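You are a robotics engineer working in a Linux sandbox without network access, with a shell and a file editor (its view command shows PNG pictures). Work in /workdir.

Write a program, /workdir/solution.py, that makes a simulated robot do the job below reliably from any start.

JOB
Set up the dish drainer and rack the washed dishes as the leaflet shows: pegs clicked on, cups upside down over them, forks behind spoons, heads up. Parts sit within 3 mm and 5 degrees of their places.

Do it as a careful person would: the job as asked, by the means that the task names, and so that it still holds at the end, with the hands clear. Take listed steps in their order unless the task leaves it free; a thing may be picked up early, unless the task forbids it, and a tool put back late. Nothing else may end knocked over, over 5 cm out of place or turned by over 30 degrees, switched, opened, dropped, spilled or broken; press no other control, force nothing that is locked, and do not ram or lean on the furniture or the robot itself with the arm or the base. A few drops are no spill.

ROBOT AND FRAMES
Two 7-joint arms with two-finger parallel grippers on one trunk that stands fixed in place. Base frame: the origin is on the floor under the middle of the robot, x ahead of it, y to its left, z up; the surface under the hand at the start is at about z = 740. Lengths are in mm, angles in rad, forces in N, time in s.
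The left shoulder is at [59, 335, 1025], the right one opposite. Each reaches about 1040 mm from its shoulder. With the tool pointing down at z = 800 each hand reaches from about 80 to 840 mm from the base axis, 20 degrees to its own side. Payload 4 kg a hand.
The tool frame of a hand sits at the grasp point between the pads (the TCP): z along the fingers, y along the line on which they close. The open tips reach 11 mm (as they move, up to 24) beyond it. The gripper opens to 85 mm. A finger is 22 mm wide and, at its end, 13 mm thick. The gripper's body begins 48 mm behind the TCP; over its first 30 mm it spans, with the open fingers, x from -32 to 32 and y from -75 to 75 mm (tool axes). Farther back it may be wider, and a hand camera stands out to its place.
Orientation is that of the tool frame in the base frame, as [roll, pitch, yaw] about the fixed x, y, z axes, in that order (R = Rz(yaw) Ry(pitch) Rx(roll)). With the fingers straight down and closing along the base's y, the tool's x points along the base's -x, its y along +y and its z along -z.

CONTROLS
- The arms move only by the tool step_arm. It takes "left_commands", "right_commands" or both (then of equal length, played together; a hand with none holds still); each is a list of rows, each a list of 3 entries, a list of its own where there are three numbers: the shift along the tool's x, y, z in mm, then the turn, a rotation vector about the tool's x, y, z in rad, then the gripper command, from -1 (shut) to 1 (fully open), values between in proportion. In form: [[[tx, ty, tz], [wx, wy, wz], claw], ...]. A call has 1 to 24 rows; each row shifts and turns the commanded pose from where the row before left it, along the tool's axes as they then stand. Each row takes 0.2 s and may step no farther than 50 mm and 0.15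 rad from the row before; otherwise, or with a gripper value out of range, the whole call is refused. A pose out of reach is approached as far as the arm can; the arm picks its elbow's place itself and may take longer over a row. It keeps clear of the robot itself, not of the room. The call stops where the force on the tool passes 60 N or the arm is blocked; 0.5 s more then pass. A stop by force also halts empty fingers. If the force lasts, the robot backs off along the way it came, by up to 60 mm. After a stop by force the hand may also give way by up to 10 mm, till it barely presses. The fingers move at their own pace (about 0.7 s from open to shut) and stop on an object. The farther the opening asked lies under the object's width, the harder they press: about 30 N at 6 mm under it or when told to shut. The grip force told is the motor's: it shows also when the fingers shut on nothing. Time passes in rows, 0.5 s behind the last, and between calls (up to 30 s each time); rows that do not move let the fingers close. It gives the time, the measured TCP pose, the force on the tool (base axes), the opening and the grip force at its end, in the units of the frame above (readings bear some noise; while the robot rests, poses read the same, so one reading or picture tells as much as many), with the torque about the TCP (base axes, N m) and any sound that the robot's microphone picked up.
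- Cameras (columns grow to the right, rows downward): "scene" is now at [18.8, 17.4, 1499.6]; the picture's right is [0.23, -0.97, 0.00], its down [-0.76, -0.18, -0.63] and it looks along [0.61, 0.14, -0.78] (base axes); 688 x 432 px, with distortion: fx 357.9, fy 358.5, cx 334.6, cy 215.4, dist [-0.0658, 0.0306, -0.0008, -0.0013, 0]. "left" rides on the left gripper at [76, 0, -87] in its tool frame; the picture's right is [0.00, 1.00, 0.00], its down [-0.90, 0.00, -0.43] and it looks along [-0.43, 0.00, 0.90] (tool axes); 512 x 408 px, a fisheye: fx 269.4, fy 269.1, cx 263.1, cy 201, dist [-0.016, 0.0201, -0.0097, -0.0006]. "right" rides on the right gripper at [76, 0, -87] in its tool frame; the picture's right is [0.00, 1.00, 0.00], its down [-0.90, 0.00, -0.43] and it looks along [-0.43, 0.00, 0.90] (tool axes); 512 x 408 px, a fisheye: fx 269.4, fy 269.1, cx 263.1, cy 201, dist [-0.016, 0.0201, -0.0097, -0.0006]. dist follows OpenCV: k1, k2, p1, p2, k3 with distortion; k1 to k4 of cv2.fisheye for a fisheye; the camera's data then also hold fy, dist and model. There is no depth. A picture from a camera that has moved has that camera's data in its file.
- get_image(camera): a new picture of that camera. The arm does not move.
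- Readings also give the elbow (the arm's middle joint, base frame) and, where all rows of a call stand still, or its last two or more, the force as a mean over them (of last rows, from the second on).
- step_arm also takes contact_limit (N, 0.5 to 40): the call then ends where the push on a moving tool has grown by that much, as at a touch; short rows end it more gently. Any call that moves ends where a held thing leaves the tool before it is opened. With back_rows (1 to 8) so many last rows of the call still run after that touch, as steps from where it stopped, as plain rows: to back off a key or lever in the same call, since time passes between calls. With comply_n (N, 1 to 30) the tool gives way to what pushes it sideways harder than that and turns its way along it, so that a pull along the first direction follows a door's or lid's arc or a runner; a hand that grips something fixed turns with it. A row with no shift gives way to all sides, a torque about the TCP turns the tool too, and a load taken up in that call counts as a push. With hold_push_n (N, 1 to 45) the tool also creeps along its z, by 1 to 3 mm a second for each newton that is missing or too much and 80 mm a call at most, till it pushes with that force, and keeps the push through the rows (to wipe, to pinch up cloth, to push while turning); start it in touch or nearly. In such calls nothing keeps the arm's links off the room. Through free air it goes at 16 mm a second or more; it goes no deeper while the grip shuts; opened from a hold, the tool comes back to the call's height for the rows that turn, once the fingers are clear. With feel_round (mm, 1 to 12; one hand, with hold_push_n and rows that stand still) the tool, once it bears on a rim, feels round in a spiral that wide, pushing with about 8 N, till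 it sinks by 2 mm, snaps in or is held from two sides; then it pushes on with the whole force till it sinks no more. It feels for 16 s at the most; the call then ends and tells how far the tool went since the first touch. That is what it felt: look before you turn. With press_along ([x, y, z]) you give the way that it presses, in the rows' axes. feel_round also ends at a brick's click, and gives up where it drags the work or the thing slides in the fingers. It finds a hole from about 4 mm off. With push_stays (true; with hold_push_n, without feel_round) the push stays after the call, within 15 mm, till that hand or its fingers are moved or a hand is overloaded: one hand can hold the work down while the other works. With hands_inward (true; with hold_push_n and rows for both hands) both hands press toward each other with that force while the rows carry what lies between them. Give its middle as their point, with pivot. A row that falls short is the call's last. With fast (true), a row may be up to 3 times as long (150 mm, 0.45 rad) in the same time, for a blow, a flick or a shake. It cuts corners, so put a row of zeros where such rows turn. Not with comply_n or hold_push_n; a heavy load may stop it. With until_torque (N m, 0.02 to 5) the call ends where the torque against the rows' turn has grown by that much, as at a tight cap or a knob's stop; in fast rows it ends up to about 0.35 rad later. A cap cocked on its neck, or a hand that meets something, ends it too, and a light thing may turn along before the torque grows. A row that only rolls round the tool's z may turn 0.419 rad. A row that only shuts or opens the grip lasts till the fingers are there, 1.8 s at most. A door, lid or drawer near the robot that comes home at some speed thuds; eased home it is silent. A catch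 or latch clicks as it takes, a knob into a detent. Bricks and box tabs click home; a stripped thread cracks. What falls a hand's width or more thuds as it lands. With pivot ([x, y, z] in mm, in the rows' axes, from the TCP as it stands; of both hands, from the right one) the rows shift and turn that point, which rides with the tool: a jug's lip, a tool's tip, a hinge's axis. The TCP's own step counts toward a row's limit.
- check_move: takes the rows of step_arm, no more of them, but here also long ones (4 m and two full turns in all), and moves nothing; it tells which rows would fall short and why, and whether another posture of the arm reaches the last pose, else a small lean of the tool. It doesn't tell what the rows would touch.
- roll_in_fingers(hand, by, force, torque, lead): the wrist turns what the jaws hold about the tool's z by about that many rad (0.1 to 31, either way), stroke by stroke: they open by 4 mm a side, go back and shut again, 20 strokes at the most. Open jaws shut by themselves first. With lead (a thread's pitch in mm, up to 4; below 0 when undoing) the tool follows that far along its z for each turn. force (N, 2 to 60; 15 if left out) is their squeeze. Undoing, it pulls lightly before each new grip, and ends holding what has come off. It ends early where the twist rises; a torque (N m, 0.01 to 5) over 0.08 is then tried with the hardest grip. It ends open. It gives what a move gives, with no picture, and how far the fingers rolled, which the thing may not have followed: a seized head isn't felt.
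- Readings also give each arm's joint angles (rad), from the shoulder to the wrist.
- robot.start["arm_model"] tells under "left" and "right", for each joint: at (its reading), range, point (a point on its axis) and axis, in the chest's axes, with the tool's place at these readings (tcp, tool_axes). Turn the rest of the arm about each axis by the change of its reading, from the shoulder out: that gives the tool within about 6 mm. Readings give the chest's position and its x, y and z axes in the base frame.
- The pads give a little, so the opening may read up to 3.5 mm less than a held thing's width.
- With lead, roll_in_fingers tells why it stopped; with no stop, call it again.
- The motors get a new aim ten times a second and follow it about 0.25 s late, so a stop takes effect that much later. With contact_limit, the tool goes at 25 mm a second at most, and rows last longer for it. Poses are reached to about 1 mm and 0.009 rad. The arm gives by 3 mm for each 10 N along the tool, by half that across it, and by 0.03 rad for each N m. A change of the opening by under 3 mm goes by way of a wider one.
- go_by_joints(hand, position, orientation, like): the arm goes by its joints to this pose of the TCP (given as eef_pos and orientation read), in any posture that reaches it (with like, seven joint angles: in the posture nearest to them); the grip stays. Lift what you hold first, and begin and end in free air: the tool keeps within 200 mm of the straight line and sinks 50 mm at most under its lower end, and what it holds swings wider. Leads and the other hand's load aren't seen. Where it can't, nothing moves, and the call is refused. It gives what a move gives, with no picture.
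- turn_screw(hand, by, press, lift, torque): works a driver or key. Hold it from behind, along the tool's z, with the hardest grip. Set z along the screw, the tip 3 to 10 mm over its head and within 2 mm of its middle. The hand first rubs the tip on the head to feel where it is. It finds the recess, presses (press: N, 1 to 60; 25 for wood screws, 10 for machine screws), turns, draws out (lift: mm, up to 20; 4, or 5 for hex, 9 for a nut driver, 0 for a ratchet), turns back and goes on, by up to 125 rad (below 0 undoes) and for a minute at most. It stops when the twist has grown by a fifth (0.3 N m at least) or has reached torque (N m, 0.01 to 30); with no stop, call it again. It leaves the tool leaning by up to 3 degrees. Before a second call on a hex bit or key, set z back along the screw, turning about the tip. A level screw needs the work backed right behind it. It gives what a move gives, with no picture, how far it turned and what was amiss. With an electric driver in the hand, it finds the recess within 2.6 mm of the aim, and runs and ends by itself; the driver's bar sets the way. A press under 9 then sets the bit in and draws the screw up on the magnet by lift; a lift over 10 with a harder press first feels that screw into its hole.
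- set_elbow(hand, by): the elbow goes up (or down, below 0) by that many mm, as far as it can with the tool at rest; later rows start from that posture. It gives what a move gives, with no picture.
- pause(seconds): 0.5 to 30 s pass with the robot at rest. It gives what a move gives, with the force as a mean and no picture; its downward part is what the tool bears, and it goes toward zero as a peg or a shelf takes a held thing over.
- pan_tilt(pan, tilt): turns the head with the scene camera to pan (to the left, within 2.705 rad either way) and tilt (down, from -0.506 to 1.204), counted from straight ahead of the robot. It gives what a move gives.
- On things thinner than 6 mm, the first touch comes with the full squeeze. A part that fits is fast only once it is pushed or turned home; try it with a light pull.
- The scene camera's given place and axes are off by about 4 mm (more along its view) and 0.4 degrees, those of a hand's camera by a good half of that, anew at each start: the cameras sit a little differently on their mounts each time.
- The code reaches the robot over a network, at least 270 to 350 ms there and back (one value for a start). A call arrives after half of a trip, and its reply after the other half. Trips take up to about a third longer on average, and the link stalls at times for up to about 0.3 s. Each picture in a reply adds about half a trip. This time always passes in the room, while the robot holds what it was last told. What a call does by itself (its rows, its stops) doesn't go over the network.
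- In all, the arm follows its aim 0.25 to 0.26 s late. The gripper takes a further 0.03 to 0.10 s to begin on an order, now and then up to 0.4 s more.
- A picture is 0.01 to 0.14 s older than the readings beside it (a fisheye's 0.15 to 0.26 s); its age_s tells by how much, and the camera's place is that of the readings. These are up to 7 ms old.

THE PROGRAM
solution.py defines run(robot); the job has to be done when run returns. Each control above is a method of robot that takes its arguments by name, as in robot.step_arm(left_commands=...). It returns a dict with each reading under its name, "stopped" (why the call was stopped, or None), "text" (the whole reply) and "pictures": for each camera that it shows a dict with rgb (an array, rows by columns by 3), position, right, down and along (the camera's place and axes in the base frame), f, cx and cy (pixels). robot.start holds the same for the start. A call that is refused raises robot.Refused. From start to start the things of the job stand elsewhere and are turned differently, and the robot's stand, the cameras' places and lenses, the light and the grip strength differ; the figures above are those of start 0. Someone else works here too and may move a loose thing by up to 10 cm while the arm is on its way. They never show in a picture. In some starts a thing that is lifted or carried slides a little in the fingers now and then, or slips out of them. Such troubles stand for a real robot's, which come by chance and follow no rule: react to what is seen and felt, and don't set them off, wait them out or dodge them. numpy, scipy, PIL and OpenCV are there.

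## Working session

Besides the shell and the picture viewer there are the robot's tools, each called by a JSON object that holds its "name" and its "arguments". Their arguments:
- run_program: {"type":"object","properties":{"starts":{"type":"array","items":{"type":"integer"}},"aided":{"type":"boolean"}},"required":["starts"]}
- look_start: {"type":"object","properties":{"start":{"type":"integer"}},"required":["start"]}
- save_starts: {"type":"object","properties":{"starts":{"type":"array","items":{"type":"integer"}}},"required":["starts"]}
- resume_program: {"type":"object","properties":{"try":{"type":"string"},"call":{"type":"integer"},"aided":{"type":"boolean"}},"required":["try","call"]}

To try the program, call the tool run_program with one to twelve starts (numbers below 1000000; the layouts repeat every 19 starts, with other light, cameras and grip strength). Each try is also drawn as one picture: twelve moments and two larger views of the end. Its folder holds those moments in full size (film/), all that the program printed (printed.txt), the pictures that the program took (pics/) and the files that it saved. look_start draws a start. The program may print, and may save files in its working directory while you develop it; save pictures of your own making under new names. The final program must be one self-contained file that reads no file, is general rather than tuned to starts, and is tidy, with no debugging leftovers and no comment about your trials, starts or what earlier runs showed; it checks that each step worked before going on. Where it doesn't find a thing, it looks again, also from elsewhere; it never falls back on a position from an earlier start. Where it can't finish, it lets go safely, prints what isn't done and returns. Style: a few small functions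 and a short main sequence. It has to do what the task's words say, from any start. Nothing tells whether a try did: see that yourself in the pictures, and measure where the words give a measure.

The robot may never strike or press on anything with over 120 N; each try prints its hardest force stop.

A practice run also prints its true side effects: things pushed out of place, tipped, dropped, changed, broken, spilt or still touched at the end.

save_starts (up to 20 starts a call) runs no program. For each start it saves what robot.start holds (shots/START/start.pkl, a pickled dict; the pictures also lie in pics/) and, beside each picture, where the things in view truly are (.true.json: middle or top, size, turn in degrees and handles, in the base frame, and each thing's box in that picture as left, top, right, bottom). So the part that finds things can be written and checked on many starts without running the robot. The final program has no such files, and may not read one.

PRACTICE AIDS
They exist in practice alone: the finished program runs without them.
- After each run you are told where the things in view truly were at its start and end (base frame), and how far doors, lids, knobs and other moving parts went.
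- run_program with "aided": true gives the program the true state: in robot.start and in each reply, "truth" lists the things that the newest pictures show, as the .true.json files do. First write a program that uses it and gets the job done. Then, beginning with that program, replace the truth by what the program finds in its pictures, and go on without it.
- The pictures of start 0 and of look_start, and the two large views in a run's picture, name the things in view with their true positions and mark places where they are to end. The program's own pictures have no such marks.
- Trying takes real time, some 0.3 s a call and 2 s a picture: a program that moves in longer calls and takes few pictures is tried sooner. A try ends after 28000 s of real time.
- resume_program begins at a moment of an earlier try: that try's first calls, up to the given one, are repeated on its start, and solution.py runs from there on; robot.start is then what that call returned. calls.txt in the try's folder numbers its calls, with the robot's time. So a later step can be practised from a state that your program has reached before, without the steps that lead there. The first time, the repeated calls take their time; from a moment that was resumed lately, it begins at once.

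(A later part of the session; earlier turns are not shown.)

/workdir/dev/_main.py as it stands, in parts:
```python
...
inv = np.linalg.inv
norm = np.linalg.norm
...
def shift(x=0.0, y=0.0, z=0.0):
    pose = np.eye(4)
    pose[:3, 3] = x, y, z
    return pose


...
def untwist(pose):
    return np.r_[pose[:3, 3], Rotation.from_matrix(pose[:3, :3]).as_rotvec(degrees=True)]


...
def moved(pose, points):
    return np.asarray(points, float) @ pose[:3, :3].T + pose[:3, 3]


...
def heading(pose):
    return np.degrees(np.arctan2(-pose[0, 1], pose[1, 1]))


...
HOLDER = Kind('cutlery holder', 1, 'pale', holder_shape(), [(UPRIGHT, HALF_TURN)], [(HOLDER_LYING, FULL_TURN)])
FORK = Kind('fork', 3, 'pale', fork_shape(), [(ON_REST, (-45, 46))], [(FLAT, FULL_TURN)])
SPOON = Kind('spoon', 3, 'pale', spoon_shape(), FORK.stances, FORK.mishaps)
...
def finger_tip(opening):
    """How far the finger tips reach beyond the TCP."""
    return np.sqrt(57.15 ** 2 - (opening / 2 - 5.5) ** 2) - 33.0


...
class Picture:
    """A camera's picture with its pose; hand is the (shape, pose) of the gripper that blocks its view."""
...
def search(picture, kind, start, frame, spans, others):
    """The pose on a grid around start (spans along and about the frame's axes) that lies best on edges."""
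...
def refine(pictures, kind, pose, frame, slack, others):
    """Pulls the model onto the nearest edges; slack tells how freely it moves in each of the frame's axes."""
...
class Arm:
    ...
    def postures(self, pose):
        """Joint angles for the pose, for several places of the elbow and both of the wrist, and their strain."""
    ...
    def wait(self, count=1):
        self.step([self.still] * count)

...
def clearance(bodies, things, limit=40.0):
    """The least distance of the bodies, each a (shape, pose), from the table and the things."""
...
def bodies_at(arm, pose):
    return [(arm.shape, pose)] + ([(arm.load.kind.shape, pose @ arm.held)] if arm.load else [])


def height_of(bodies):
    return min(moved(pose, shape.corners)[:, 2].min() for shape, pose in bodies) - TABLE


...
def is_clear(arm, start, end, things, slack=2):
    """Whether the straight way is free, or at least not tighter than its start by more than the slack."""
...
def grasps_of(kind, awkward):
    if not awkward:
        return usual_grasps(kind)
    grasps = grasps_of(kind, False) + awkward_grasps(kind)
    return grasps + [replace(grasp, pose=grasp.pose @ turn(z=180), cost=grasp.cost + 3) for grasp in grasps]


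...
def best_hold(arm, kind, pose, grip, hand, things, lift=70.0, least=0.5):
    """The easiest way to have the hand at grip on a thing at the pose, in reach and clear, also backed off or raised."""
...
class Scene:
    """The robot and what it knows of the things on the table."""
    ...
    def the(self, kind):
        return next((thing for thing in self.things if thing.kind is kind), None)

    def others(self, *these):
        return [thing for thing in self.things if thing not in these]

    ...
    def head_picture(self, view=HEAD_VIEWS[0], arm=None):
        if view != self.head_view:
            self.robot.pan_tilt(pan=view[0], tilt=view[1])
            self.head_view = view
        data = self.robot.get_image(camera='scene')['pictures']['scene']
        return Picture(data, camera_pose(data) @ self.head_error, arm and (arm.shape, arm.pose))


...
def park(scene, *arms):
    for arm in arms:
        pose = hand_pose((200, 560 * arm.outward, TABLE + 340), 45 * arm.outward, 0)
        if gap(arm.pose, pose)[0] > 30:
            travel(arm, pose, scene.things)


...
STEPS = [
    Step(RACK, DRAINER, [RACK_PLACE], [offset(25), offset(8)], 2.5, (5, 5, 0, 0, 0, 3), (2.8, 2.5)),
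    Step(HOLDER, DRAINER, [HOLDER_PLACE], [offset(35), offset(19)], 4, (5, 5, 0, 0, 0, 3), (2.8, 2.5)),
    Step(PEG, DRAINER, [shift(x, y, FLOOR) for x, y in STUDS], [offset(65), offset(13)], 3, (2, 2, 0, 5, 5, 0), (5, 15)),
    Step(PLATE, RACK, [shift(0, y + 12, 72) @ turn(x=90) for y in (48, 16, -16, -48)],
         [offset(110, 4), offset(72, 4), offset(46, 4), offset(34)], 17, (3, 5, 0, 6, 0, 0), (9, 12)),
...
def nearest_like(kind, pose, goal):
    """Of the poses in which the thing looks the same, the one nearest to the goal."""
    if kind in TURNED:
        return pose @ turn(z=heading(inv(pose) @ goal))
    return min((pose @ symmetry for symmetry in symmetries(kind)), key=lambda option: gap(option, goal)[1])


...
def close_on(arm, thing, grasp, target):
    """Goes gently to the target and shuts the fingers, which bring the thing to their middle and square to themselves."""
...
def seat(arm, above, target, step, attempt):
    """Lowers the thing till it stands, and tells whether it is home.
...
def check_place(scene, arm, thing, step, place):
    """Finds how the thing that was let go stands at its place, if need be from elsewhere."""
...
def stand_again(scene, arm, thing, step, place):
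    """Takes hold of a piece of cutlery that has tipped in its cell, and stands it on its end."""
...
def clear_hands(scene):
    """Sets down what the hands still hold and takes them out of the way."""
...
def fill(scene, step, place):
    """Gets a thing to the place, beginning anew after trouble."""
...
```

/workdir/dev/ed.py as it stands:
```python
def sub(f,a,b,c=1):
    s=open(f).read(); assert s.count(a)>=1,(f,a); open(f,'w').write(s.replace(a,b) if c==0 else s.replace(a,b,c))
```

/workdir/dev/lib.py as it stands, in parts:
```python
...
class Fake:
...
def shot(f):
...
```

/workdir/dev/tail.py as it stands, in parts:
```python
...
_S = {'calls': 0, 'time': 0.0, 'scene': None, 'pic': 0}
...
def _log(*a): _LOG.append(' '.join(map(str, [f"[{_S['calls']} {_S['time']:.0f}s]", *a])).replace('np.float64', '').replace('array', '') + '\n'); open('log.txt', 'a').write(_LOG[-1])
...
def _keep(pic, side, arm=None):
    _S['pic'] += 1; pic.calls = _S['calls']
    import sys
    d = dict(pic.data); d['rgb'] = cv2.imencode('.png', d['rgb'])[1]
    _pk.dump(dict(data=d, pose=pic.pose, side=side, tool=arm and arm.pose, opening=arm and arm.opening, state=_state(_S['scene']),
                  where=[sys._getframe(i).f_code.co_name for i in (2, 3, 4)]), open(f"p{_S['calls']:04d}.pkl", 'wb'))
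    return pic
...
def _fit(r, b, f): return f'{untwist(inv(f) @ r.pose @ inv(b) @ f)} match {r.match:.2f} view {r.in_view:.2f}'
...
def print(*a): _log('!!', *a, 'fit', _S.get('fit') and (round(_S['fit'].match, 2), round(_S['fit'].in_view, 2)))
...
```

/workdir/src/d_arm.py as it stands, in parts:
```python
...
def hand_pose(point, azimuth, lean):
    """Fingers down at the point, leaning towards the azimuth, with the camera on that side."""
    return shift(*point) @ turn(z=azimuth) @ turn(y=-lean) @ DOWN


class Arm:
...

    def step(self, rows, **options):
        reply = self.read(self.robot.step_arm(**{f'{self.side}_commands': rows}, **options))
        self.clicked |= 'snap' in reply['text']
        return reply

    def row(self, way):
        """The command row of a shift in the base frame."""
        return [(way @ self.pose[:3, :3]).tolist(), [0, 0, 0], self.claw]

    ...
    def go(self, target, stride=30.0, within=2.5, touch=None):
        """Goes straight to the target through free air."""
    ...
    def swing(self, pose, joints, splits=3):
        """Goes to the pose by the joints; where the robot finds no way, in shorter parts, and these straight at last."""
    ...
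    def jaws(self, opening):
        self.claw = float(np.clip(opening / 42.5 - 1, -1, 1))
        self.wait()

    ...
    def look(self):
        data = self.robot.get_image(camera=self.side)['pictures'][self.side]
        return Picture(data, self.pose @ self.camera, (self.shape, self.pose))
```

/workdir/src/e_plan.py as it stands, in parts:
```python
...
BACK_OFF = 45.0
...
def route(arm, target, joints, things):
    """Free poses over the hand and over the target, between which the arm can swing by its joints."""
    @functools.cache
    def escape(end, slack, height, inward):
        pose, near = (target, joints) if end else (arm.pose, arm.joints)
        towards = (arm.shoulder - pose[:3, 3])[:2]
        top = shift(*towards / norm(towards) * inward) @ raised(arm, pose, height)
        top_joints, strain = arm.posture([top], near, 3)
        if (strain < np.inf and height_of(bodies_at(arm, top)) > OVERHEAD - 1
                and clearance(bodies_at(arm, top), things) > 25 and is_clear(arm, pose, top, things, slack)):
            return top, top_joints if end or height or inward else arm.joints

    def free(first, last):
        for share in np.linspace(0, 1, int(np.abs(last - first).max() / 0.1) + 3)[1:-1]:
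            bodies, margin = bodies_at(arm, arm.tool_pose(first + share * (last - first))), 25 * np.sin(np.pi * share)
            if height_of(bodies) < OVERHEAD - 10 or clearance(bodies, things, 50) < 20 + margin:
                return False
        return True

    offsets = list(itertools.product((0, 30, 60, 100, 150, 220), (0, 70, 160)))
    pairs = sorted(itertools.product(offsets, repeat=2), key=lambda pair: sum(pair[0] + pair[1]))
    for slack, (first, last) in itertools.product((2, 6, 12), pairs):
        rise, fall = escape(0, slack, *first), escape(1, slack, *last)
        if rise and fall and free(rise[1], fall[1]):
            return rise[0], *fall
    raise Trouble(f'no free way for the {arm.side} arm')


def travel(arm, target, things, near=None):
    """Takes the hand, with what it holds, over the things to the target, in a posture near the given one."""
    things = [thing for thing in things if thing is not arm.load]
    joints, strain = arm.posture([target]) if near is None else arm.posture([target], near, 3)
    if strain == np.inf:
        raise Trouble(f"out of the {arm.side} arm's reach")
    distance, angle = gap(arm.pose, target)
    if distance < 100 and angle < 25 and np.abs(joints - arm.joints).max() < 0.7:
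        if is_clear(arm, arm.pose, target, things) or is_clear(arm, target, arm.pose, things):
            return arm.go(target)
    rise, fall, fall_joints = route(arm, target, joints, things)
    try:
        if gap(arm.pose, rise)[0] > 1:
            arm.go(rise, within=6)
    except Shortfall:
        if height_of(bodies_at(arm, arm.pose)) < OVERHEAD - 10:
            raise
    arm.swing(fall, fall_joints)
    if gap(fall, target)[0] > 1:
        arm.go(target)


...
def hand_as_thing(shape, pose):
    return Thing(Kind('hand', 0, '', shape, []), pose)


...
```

View /workdir/runs/037_start45/film.png

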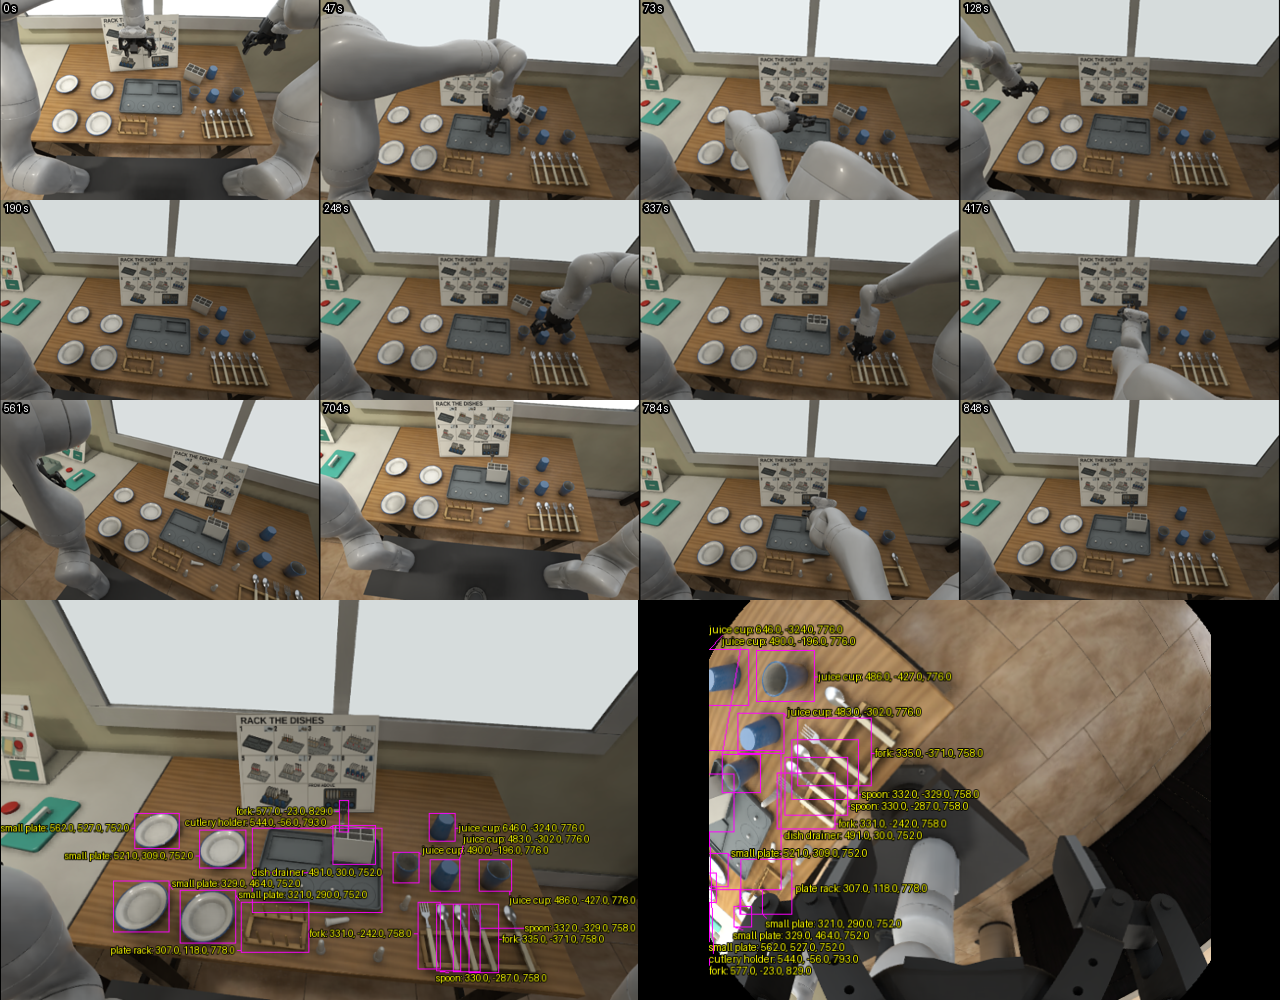

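```bash
cd /workdir && ls runs/037_start45 | head -8; ls runs/037_start45/pics | head -3; cat > /tmp/t20.py <<'E'
import sys; sys.path.insert(0,'/workdir/dev')
from lib import *
p=shot('runs/037_start45/p0126.pkl'); st=p.rec['state']
sc=Scene(Fake(7)); sc.things=p.things
arm=sc.arms[1]; arm.pose=p.rec['tool']; arm.opening=18.8
hold=None
th=[t for t in sc.things if t.kind is FORK and t.pose[2,2]>.9][0]
g=grasps_of(FORK,False)[2]
J,s=arm.postures(arm.pose); print(np.c_[J,s][s<np.inf])
arm.joints=J[s.argmin()]
for lift in (70,10):
    h=best_hold(arm,FORK,th.pose,g.pose,g.leaving,sc.others(th),lift); print(h.cost,h.joints,h.pose[:3,3])
print(arm.pose[:3,3], is_clear(arm,arm.pose,h.pose@shift(z=-25),sc.things), clearance(bodies_at(arm,arm.pose),sc.things), clearance(bodies_at(arm,h.pose@shift(z=-25)),sc.things))
E
python /tmp/t20.py; grep -n "joint" runs/037_start45/calls.txt | sed -n 25,34p
```

```text
calls.txt
ck0043.pkl
ck0090.pkl
ck0243.pkl
ff0059_22.pkl
ff0065_22.pkl
ff0150_21.pkl
ff0157_22.pkl
000_left.json
000_left.png
000_right.json
[[ 1.87  1.3   1.1   2.2   2.49  0.29  2.28  3.21]
 [ 1.76  1.14  0.88  2.2   2.11  0.49  2.74  3.42]
 [ 0.55  1.14 -0.88  2.2   2.1   1.89 -2.76  5.01]
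 [ 1.95  1.48  1.29  2.2   0.28 -0.24 -1.87  3.69]
 [ 1.87  1.3   1.1   2.2  -0.65 -0.29 -0.86  2.87]
 [ 1.76  1.14  0.88  2.2  -1.03 -0.49 -0.4   2.14]
 [ 1.6   1.01  0.63  2.2  -1.15 -0.72 -0.19  1.8 ]
 [ 1.39  0.92  0.33  2.2  -1.19 -0.95 -0.06  1.59]
 [ 1.15  0.89 -0.    2.2  -1.19 -1.19  0.05  1.53]
 [ 0.91  0.92 -0.33  2.2  -1.17 -1.43  0.15  1.59]
 [ 0.71  1.01 -0.63  2.2  -1.12 -1.66  0.26  1.98]
 [ 0.55  1.14 -0.88  2.2  -1.05 -1.89  0.38  3.62]]
2.8251022527209226 [ 1.05  0.95 -0.    2.13 -1.1  -1.19  0.06] [530.96 -22.98 850.54]
2.8251022527209226 [ 1.05  0.95 -0.    2.13 -1.1  -1.19  0.06] [530.96 -22.98 850.54]
[488.45 -22.6  867.3 ] True 22.513933372425186 14.499705663920167
54:54 200.6 s go_by_joints
56:56 209.2 s go_by_joints
58:58 214.6 s go_by_joints
60:60 232.5 s go_by_joints
62:62 241.4 s go_by_joints
64:64 247.4 s go_by_joints
67:67 272.6 s go_by_joints
80:80 292.4 s go_by_joints
93:93 317.8 s go_by_joints
107:107 346.0 s go_by_joints
```

```bash
cd /workdir && cat > /tmp/exp_replay.py <<'E'

_rd = Arm.read
def _read(s, reply):
    r = _rd(s, reply)
    if s.side == 'right' and 'time_s' in reply: _log('   at', s.pose[:3, 3], 'z', s.pose[:3, 2].round(2).tolist(), 'J', s.joints.round(2).tolist(), 'elbow', reply.get('right_elbow'), 'low', round(height_of([(s.shape, s.pose)])), 'F', s.force, (reply.get('stopped') or '')[:100])
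    return r
Arm.read = _read
_sw = Arm.swing
def _swing(s, pose, joints, splits=3):
    _log('SWING', pose[:3, 3], joints.round(2).tolist(), splits); return _sw(s, pose, joints, splits)
Arm.swing = _swing
def experiment(sc):
    arm = sc.arms[1]; thing = [t for t in sc.things if t.kind is FORK and t.pose[2, 2] > .9][0]
    arm.wait()
    try: stand_again(sc, arm, thing, STEPS[4], STEPS[4].places[0])
    except Trouble as e: _log(e)
    sc.head_picture()
    clear_hands(sc)
    sc.head_picture()
E
python dev/build.py --ck runs/037_start45/p0126.pkl --n 0 --exp /tmp/exp_replay.py
```

```text
(no output)
```

{"name": "resume_program", "arguments": {"try": "037_start45", "call": 126}}

```text
start 45: the program ran to its end; ended at 429 s after 28 calls; force stops 0; side effects: none; picture: runs/038_start45/film.png
truly, at the start (base frame, mm): dish drainer middle [491.0, 30.0, 752.0], turned -92.0 degrees; plate rack middle [307.0, 118.0, 778.0], turned -91.0 degrees; small plate middle [321.0, 290.0, 752.0], turned -95.0 degrees; small plate middle [329.0, 464.0, 752.0], turned -97.0 degrees; small plate middle [521.0, 309.0, 752.0], turned -152.0 degrees; small plate middle [562.0, 527.0, 752.0], turned 13.0 degrees; juice cup middle [490.0, -196.0, 776.0], turned -80.0 degrees; juice cup middle [483.0, -302.0, 776.0], turned -100.0 degrees; juice cup middle [486.0, -427.0, 776.0], turned -91.0 degrees; juice cup middle [646.0, -324.0, 776.0], turned -97.0 degrees; cutlery holder middle [627.0, -216.0, 779.0], turned 59.0 degrees; fork middle [328.0, -246.0, 758.0], turned 93.0 degrees; fork middle [335.0, -371.0, 758.0], turned 93.0 degrees; fork middle [337.0, -413.0, 758.0], turned 93.0 degrees; spoon middle [330.0, -287.0, 758.0], turned 93.0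 degrees; spoon middle [332.0, -329.0, 758.0], turned 93.0 degrees
truly, at the end (base frame, mm): dish drainer middle [491.0, 30.0, 752.0], turned -92.0 degrees; plate rack middle [307.0, 118.0, 778.0], turned -91.0 degrees; small plate middle [321.0, 290.0, 752.0], turned -95.0 degrees; small plate middle [329.0, 464.0, 752.0], turned -97.0 degrees; small plate middle [521.0, 309.0, 752.0], turned -152.0 degrees; small plate middle [562.0, 527.0, 752.0], turned 13.0 degrees; juice cup middle [490.0, -196.0, 776.0], turned -80.0 degrees; juice cup middle [483.0, -302.0, 776.0], turned -100.0 degrees; juice cup middle [486.0, -427.0, 776.0], turned -91.0 degrees; juice cup middle [646.0, -324.0, 776.0], turned -97.0 degrees; cutlery holder middle [544.0, -56.0, 793.0], turned 88.0 degrees; fork middle [577.0, -23.0, 829.0], turned 89.0 degrees; fork middle [335.0, -371.0, 758.0], turned 93.0 degrees; fork middle [337.0, -413.0, 758.0], turned 93.0 degrees; spoon middle [330.0, -287.0, 758.0], turned 93.0 degrees; spoon middle [332.0, -329.0, 758.0], turned 93.0 degrees
[149 429s] FINISHED
```

```bash
cd /workdir; cut -c1-250 runs/038_start45/log.txt
```

```text
[0 0s]    at [488.3 -22.4 866.8] z [0.94, -0.03, -0.35] J [0.69, 1.05, -0.66, 2.18, 2.04, 1.71, -2.87] elbow [346.8, -101.2, 1237.9] low 101 F [ 0.4 -0.6 -0.4] 
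[127 0s]    at [488.3 -22.4 866.8] z [0.94, -0.03, -0.35] J [0.69, 1.05, -0.66, 2.18, 2.04, 1.71, -2.87] elbow [346.8, -101.2, 1237.9] low 101 F [ 0.4 -0.6 -0.4] 
[128 379s]    at [488.3 -22.4 866.9] z [0.94, -0.03, -0.35] J [0.69, 1.05, -0.66, 2.18, 2.04, 1.71, -2.87] elbow [346.8, -101.2, 1237.9] low 102 F [ 0.  -0.3 -0.4] 
[129 382s]    at [431.3 -62.4 897.1] z [0.94, -0.02, -0.35] J [0.75, 0.98, -0.74, 2.37, 1.87, 1.8, -3.03] elbow [317.0, -97.4, 1259.3] low 132 F [-1.3 -0.4 -0.2] 
[129 382s] SWING [507.5 -22.4 959.1] [1.89, 1.11, 1.28, 2.18, 2.62, 0.18, 2.4] 3
[129 382s] SWING [471.2 -21.8 791.8] [1.32, 1.05, 0.27, 2.27, 2.24, 0.99, -0.32] 2
[130 391s]    at [471.5 -22.  791.7] z [0.89, 0.09, -0.45] J [1.3, 1.04, 0.25, 2.28, 2.24, 1.01, -0.3] elbow [162.1, 20.1, 1238.4] low 5 F [ 0.5 -0.1 -1.4] 
[130 391s] SWING [507.5 -22.4 959.1] [1.89, 1.11, 1.28, 2.18, 2.62, 0.18, 2.4] 2
[130 391s] SWING [502.8 -19.4 840.1] [1.6, 1.08, 0.77, 2.23, 2.43, 0.59, 1.05] 1
[131 397s]    at [502.8 -19.4 840. ] z [0.9, 0.06, -0.44] J [1.58, 1.04, 0.74, 2.24, 2.4, 0.61, 1.1] elbow [63.5, 33.5, 1236.3] low 62 F [-0.6  0.6 -0.8] 
[131 397s] SWING [507.5 -22.4 959.1] [1.89, 1.11, 1.28, 2.18, 2.62, 0.18, 2.4] 1
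[131 397s] SWING [509.6 -21.3 892.7] [1.74, 1.08, 1.01, 2.21, 2.51, 0.4, 1.75] 0
[132 401s]    at [509.9 -21.4 892.4] z [0.91, 0.03, -0.4] J [1.65, 0.94, 0.84, 2.23, 2.28, 0.52, 2.05] elbow [38.4, 11.1, 1268.1] low 115 F [-0.8 -0.1  0.3] 
[132 401s] SWING [507.5 -22.4 959.1] [1.89, 1.11, 1.28, 2.18, 2.62, 0.18, 2.4] 0
[133 404s]    at [507.9 -22.7 946.5] z [0.93, -0.02, -0.36] J [1.65, 0.79, 0.78, 2.2, 1.95, 0.6, 3.07] elbow [42.2, -30.5, 1317.2] low 180 F [0.1 0.6 0.6] 
[134 405s]    at [507.9 -22.7 946.3] z [0.93, -0.02, -0.36] J [1.65, 0.79, 0.78, 2.2, 1.95, 0.6, 3.07] elbow [42.2, -30.5, 1317.2] low 180 F [-0.1  0.6 -0.9] 
[135 406s]    at [507.9 -22.7 946.3] z [0.93, -0.02, -0.36] J [1.65, 0.79, 0.78, 2.2, 1.95, 0.6, 3.07] elbow [42.2, -30.5, 1317.2] low 180 F [1.  0.5 0.4] 
[135 406s] the right hand fell short
[137 407s] CLEAR [(None, 85.1, ([ 200. ,  560.1, 1080. ])), (None, 18.7, ([507.9, -22.7, 946.3]))]
[140 411s]    at [507.9 -22.7 946.3] z [0.93, -0.02, -0.36] J [1.65, 0.79, 0.78, 2.2, 1.95, 0.6, 3.07] elbow [42.2, -30.5, 1317.2] low 180 F [-0.6 -0.4  0.9] 
[141 413s]    at [507.9 -22.7 946.3] z [0.93, -0.02, -0.36] J [1.65, 0.79, 0.78, 2.2, 1.95, 0.6, 3.07] elbow [42.2, -30.5, 1317.2] low 180 F [ 0.  -0.5 -1.3] 
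[142 414s]    at [507.  -22.8 947.3] z [0.93, -0.02, -0.36] J [1.65, 0.78, 0.78, 2.2, 1.94, 0.6, 3.07] elbow [46.6, -30.5, 1318.7] low 181 F [ 0.5 -0.4  0.5] 
[142 414s] SWING [ 200. -560. 1080.] [0.97, 0.19, 2.2, 1.84, -0.16, 1.42, 0.48] 3
[143 422s]    at [ 200.3 -560.1 1080.4] z [-0.0, 0.0, -1.0] J [0.89, 0.25, 2.25, 1.86, -0.19, 1.44, 0.61] elbow [144.0, -255.1, 1432.3] low 317 F [ 0.2  0.1 -0.8] 
[144 424s]    at [ 200.3 -560.  1080.3] z [-0.0, 0.0, -1.0] J [0.89, 0.25, 2.25, 1.86, -0.19, 1.44, 0.62] elbow [144.0, -255.1, 1432.3] low 330 F [-0.3  0.4  0.3] 
[145 424s] checkpoint real 311s mem 123
[145 424s] CLEAR [(None, 85.1, ([ 200. ,  560.1, 1080. ])), (None, 85.5, ([ 200.3, -560. , 1080.3]))]
[148 428s]    at [ 200.3 -560.  1080.3] z [-0.0, 0.0, -1.0] J [0.89, 0.25, 2.25, 1.86, -0.19, 1.44, 0.62] elbow [144.0, -255.1, 1432.3] low 330 F [-0.2  0.1 -0.7] 
[149 429s]    at [ 200.3 -560.  1080.3] z [-0.0, 0.0, -1.0] J [0.89, 0.25, 2.25, 1.86, -0.19, 1.44, 0.62] elbow [144.0, -255.1, 1432.3] low 330 F [-0.4  0.3 -0.4] 
[149 429s] FINISHED
```

```bash
cd /workdir && python - <<'E'
import sys; sys.path.insert(0,'dev')
from ed import sub
f='src/d_arm.py'
sub(f,'''    def step(self, rows, **options):''','''    def joints_after(self, pose):
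        """The joint angles with which a straight move to a pose nearby would end."""
        changes = (self.postures(pose)[0] - self.joints + np.pi) % (2 * np.pi) - np.pi
        return self.joints + changes[norm(changes, axis=1).argmin()]

    def step(self, rows, **options):''')
f='src/e_plan.py'
sub(f,'''            return top, top_joints if end or height or inward else arm.joints
''','''            return top, top_joints if end else arm.joints_after(top) if height or inward else arm.joints
''')
sub(f,'''            return rise[0], *fall
''','''            return *rise, *fall
''')
sub(f,'''    if distance < 100 and angle < 25 and np.abs(joints - arm.joints).max() < 0.7:
''','''    if distance < 100 and angle < 25 and np.abs([joints, joints if near is None else near] - arm.joints).max(1).min() < 0.7:
''')
sub(f,'''    rise, fall, fall_joints = route(arm, target, joints, things)
''','''    rise, rise_joints, fall, fall_joints = route(arm, target, joints, things)
''')
sub(f,'''    arm.swing(fall, fall_joints)
''','''    if np.abs(arm.joints - rise_joints).max() > 1:
        return travel(arm, target, things, near)
    arm.swing(fall, fall_joints)
''')
E
cat > dev/exp_lean.py <<'E'

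def _look3(s):
    rep = _S['rep'] = s.robot.get_image(camera=s.side)
    return _keep(Picture(rep['pictures'][s.side], s.pose @ s.camera, (s.shape, s.pose)), s.side, s)
Arm.look = _look3
def _t(thing):
    c = [t for t in _S['rep'].get('truth', []) if t['name'] == thing.kind.name and norm(np.array(t['centre']) - thing.middle) < 25]
    if not c: return 'none'
    t = min(c, key=lambda t: norm(np.array(t['centre']) - thing.middle))
    return f"{moved(inv(_S['scene'].the(HOLDER).pose), np.array(t['centre']))[:2] - _S['place'][:2, 3]} t{t.get('tilt')}"
def _cl(w): return float(w / 42.5 - 1)
def experiment(sc):
    fill(sc, STEPS[1], STEPS[1].places[0])
    step = STEPS[5]; place = _S['place'] = step.places[0]
    step.tolerance = (15, 15)
    fill(sc, step, place)
    thing = [t for t in sc.things if t.kind is SPOON and t.placed][0]; thing.placed = False
    eye, arm = sc.arms
    holder = sc.the(HOLDER); goal0 = holder.pose @ place
    pose = hand_pose(goal0[:3, 3] + (0, 0, 125), heading(holder.pose) - 90, 75)
    pose = shift(*pose[:3, 3] - moved(pose @ eye.camera, (0, 0, 230))) @ pose
    travel(eye, pose, sc.things + [hand_as_thing(arm.shape, arm.pose)])
    grasp = arm.grasp
    for v in 'ABEABEABEABE':
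        target = nearest_like(SPOON, thing.pose, arm.pose @ inv(grasp.pose)) @ grasp.pose
        arm.go(target @ shift(z=-20), within=1)
        close_on(arm, thing, grasp, target)
        goal = nearest_like(SPOON, holder.pose @ place, thing.pose)
        arm.go(shift(z=8) @ goal @ inv(arm.held)); arm.go(shift(z=82) @ goal @ inv(arm.held))
        pics = [arm.look(), eye.look()]
        others = sc.others(thing) + [hand_as_thing(arm.shape, arm.pose)]
        pads = arm.pose @ shift(z=finger_tip(11.4) - 5); before = thing.pose
        start = search(pics[1], SPOON, thing.pose, pads, np.array([3, 0, 3, 0, 6, 0]), others)
        fit = refine(pics, SPOON, start, pads, np.array([3, 1, 3, .5, 4, .5]), others)
        thing.pose, arm.held = fit.pose, inv(arm.pose) @ fit.pose
        _log('  two', _fit(fit, before, pads), _t(thing))
        tool = goal @ inv(arm.held)
        arm.go(shift(z=82) @ tool, within=.7); arm.go(shift(z=8) @ tool, within=.7, touch=6)
        seat(arm, shift(z=8) @ tool, tool, step, 0)
        out = [untwist(inv(goal) @ thing.pose).round(1).tolist()]
        eye.look(); out.append(_t(thing)); arm.load = None
        if v == 'E': arm.step([arm.row(np.array([0, 0, 0.9])), arm.still, arm.still])
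        if v in 'BE':
            for w in (9.1, 12.2, 15.3):
                arm.jaws(w)
                if w > 10: eye.look(); out += [round(arm.opening, 1), _t(thing)]
        arm.jaws(18.5); arm.wait(3); eye.look(); out.append(_t(thing))
        arm.go(arm.pose @ shift(z=-BACK_OFF), stride=15)
        check_place(sc, arm, thing, step, place)
        _log('  TRIAL', v, *out, _t(thing))
    park(sc, eye)
E
python dev/build.py --exp dev/exp_lean.py --n 0 && V=1 timeout 500 python dev/dry.py 7 2>&1 | tail -5; python dev/build.py --exp dev/exp_lean.py --n 0
```

```text
== 7 tray [491.  30.] -2 sim 1017s cross 0 real 103s rack:l0=1 lder:r2=0 peg:l0=1 peg:l0=1 peg:r0=1 peg:r1=2 late:r1=3 late:l1=4 late:l1=4 late:l0=5 fork:r2=8 fork:r2=8 fork:r0=9 poon:r2=7 poon:r2=8 poon:r4=9 cup:r2=1 cup:r2=1 cup:r5>1=7 cup:r5>1=7
```

{"name": "run_program", "arguments": {"starts": [39,40,44,45], "aided": true}}

```text
start 39: the program ran to its end; ended at 740 s after 421 calls; force stops 0; side effects: none; picture: runs/039_start39/film.png
truly, at the start (base frame, mm): dish drainer middle [594.0, 81.0, 752.0], turned -89.0 degrees; plate rack middle [360.0, 201.0, 778.0], turned -87.0 degrees; small plate middle [408.0, 380.0, 752.0], turned -170.0 degrees; small plate middle [382.0, 575.0, 752.0], turned 15.0 degrees; small plate middle [576.0, 341.0, 752.0], turned -87.0 degrees; small plate middle [616.0, 519.0, 752.0], turned 82.0 degrees; juice cup middle [541.0, -147.0, 776.0], turned -150.0 degrees; juice cup middle [560.0, -245.0, 776.0], turned -106.0 degrees; juice cup middle [539.0, -358.0, 776.0], turned -91.0 degrees; juice cup middle [705.0, -335.0, 776.0], turned -58.0 degrees; cutlery holder middle [668.0, -186.0, 779.0], turned 87.0 degrees; fork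 middle [373.0, -168.0, 758.0], turned 102.0 degrees; fork middle [399.0, -291.0, 758.0], turned 102.0 degrees; fork middle [407.0, -332.0, 758.0], turned 102.0 degrees; spoon middle [382.0, -209.0, 758.0], turned 102.0 degrees; spoon middle [390.0, -250.0, 758.0], turned 102.0 degrees
truly, at the end (base frame, mm): dish drainer middle [594.0, 81.0, 752.0], turned -89.0 degrees; plate rack middle [360.0, 201.0, 778.0], turned -87.0 degrees; small plate middle [408.0, 380.0, 752.0], turned -170.0 degrees; small plate middle [382.0, 575.0, 752.0], turned 15.0 degrees; small plate middle [576.0, 341.0, 752.0], turned -87.0 degrees; small plate middle [616.0, 519.0, 752.0], turned 82.0 degrees; juice cup middle [541.0, -147.0, 776.0], turned -150.0 degrees; juice cup middle [560.0, -245.0, 776.0], turned -106.0 degrees; juice cup middle [539.0, -358.0, 776.0], turned -91.0 degrees; juice cup middle [705.0, -335.0, 776.0], turned -58.0 degrees; cutlery holder middle [643.0, -3.0, 787.0], turned 91.0 degrees; fork middle [373.0, -168.0, 758.0], turned 102.0 degrees; fork middle [399.0, -291.0, 758.0], turned 102.0 degrees; fork middle [407.0, -332.0, 758.0], turned 102.0 degrees; spoon middle [382.0, -209.0, 758.0], turned 102.0 degrees; spoon middle [620.0, 31.0, 829.0], turned 91.0 degrees
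[421 740s] FINISHED

start 40: the program ran to its end; ended at 751 s after 417 calls; force stops 0; side effects: none; picture: runs/039_start40/film.png
truly, at the start (base frame, mm): dish drainer middle [537.0, 111.0, 752.0], turned -95.0 degrees; plate rack middle [336.0, 222.0, 778.0], turned -97.0 degrees; small plate middle [386.0, 446.0, 752.0], turned 175.0 degrees; small plate middle [427.0, 624.0, 752.0], turned 71.0 degrees; small plate middle [589.0, 395.0, 752.0], turned -34.0 degrees; small plate middle [715.0, 592.0, 752.0], turned -120.0 degrees; juice cup middle [499.0, -128.0, 776.0], turned -90.0 degrees; juice cup middle [492.0, -226.0, 776.0], turned -86.0 degrees; juice cup middle [491.0, -326.0, 776.0], turned -96.0 degrees; juice cup middle [598.0, -302.0, 776.0], turned -86.0 degrees; cutlery holder middle [632.0, -132.0, 779.0], turned 7.0 degrees; fork middle [362.0, -125.0, 758.0], turned 82.0 degrees; fork middle [344.0, -250.0, 758.0], turned 82.0 degrees; fork middle [338.0, -291.0, 758.0], turned 82.0 degrees; spoon middle [356.0, -167.0, 758.0], turned 82.0 degrees; spoon middle [350.0, -208.0, 758.0], turned 82.0 degrees
truly, at the end (base frame, mm): dish drainer middle [537.0, 111.0, 752.0], turned -95.0 degrees; plate rack middle [336.0, 222.0, 778.0], turned -97.0 degrees; small plate middle [386.0, 446.0, 752.0], turned 175.0 degrees; small plate middle [427.0, 624.0, 752.0], turned 71.0 degrees; small plate middle [589.0, 395.0, 752.0], turned -34.0 degrees; small plate middle [715.0, 592.0, 752.0], turned -120.0 degrees; juice cup middle [499.0, -128.0, 776.0], turned -90.0 degrees; juice cup middle [492.0, -226.0, 776.0], turned -86.0 degrees; juice cup middle [491.0, -326.0, 776.0], turned -96.0 degrees; juice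 cup middle [598.0, -302.0, 776.0], turned -86.0 degrees; cutlery holder middle [577.0, 21.0, 787.0], turned 85.0 degrees; fork middle [362.0, -125.0, 758.0], turned 82.0 degrees; fork middle [344.0, -250.0, 758.0], turned 82.0 degrees; fork middle [338.0, -291.0, 758.0], turned 82.0 degrees; spoon middle [565.0, 57.0, 830.0], turned 84.0 degrees; spoon middle [350.0, -208.0, 758.0], turned 82.0 degrees
[413 751s] FINISHED

start 44: the program ran to its end; ended at 752 s after 424 calls; force stops 0; side effects: none; picture: runs/039_start44/film.png
truly, at the start (base frame, mm): dish drainer middle [682.0, -32.0, 752.0], turned -87.0 degrees; plate rack middle [484.0, 105.0, 778.0], turned -91.0 degrees; small plate middle [493.0, 267.0, 752.0], turned -98.0 degrees; small plate middle [518.0, 468.0, 752.0], turned 88.0 degrees; small plate middle [656.0, 227.0, 752.0], turned -96.0 degrees; small plate middle [753.0, 452.0, 752.0], turned -163.0 degrees; juice cup middle [681.0, -264.0, 776.0], turned -83.0 degrees; juice cup middle [650.0, -351.0, 776.0], turned -89.0 degrees; juice cup middle [641.0, -443.0, 776.0], turned -97.0 degrees; juice cup middle [720.0, -434.0, 776.0], turned -82.0 degrees; cutlery holder middle [815.0, -286.0, 779.0], turned 123.0 degrees; fork middle [506.0, -258.0, 758.0], turned 91.0 degrees; fork middle [507.0, -384.0, 758.0], turned 91.0 degrees; fork middle [508.0, -426.0, 758.0], turned 91.0 degrees; spoon middle [506.0, -300.0, 758.0], turned 91.0 degrees; spoon middle [507.0, -342.0, 758.0], turned 91.0 degrees
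truly, at the end (base frame, mm): dish drainer middle [681.0, -32.0, 752.0], turned -87.0 degrees; plate rack middle [484.0, 105.0, 778.0], turned -91.0 degrees; small plate middle [493.0, 267.0, 752.0], turned -98.0 degrees; small plate middle [518.0, 468.0, 752.0], turned 88.0 degrees; small plate middle [656.0, 227.0, 752.0], turned -96.0 degrees; small plate middle [753.0, 452.0, 752.0], turned -163.0 degrees; juice cup middle [681.0, -264.0, 776.0], turned -83.0 degrees; juice cup middle [650.0, -351.0, 776.0], turned -89.0 degrees; juice cup middle [641.0, -443.0, 776.0], turned -97.0 degrees; juice cup middle [720.0, -434.0, 776.0], turned -82.0 degrees; cutlery holder middle [733.0, -116.0, 787.0], turned -87.0 degrees; fork middle [506.0, -258.0, 758.0], turned 91.0 degrees; fork middle [507.0, -384.0, 758.0], turned 91.0 degrees; fork middle [508.0, -426.0, 758.0], turned 91.0 degrees; spoon middle [716.0, -81.0, 830.0], turned 92.0 degrees; spoon middle [507.0, -342.0, 758.0], turned 91.0 degrees
[421 752s] FINISHED

start 45: the program ran to its end; ended at 737 s after 432 calls; force stops 0; side effects: none; picture: runs/039_start45/film.png
truly, at the start (base frame, mm): dish drainer middle [491.0, 30.0, 752.0], turned -92.0 degrees; plate rack middle [307.0, 118.0, 778.0], turned -91.0 degrees; small plate middle [321.0, 290.0, 752.0], turned -95.0 degrees; small plate middle [329.0, 464.0, 752.0], turned -97.0 degrees; small plate middle [521.0, 309.0, 752.0], turned -152.0 degrees; small plate middle [562.0, 527.0, 752.0], turned 13.0 degrees; juice cup middle [490.0, -196.0, 776.0], turned -80.0 degrees; juice cup middle [483.0, -302.0, 776.0], turned -100.0 degrees; juice cup middle [486.0, -427.0, 776.0], turned -91.0 degrees; juice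 cup middle [646.0, -324.0, 776.0], turned -97.0 degrees; cutlery holder middle [627.0, -216.0, 779.0], turned 59.0 degrees; fork middle [328.0, -246.0, 758.0], turned 93.0 degrees; fork middle [335.0, -371.0, 758.0], turned 93.0 degrees; fork middle [337.0, -413.0, 758.0], turned 93.0 degrees; spoon middle [330.0, -287.0, 758.0], turned 93.0 degrees; spoon middle [332.0, -329.0, 758.0], turned 93.0 degrees
truly, at the end (base frame, mm): dish drainer middle [491.0, 30.0, 752.0], turned -92.0 degrees; plate rack middle [335.0, 107.0, 778.0], turned -91.0 degrees; small plate middle [321.0, 290.0, 752.0], turned -95.0 degrees; small plate middle [329.0, 464.0, 752.0], turned -97.0 degrees; small plate middle [521.0, 309.0, 752.0], turned -152.0 degrees; small plate middle [562.0, 527.0, 752.0], turned 13.0 degrees; juice cup middle [490.0, -196.0, 776.0], turned -80.0 degrees; juice cup middle [483.0, -302.0, 776.0], turned -100.0 degrees; juice cup middle [486.0, -427.0, 776.0], turned -91.0 degrees; juice cup middle [646.0, -324.0, 776.0], turned -97.0 degrees; cutlery holder middle [536.0, -58.0, 787.0], turned 88.0 degrees; fork middle [328.0, -246.0, 758.0], turned 93.0 degrees; fork middle [335.0, -371.0, 758.0], turned 93.0 degrees; fork middle [337.0, -413.0, 758.0], turned 93.0 degrees; spoon middle [515.0, -22.0, 829.0], turned 87.0 degrees; spoon middle [332.0, -329.0, 758.0], turned 93.0 degrees
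[428 737s] FINISHED
```

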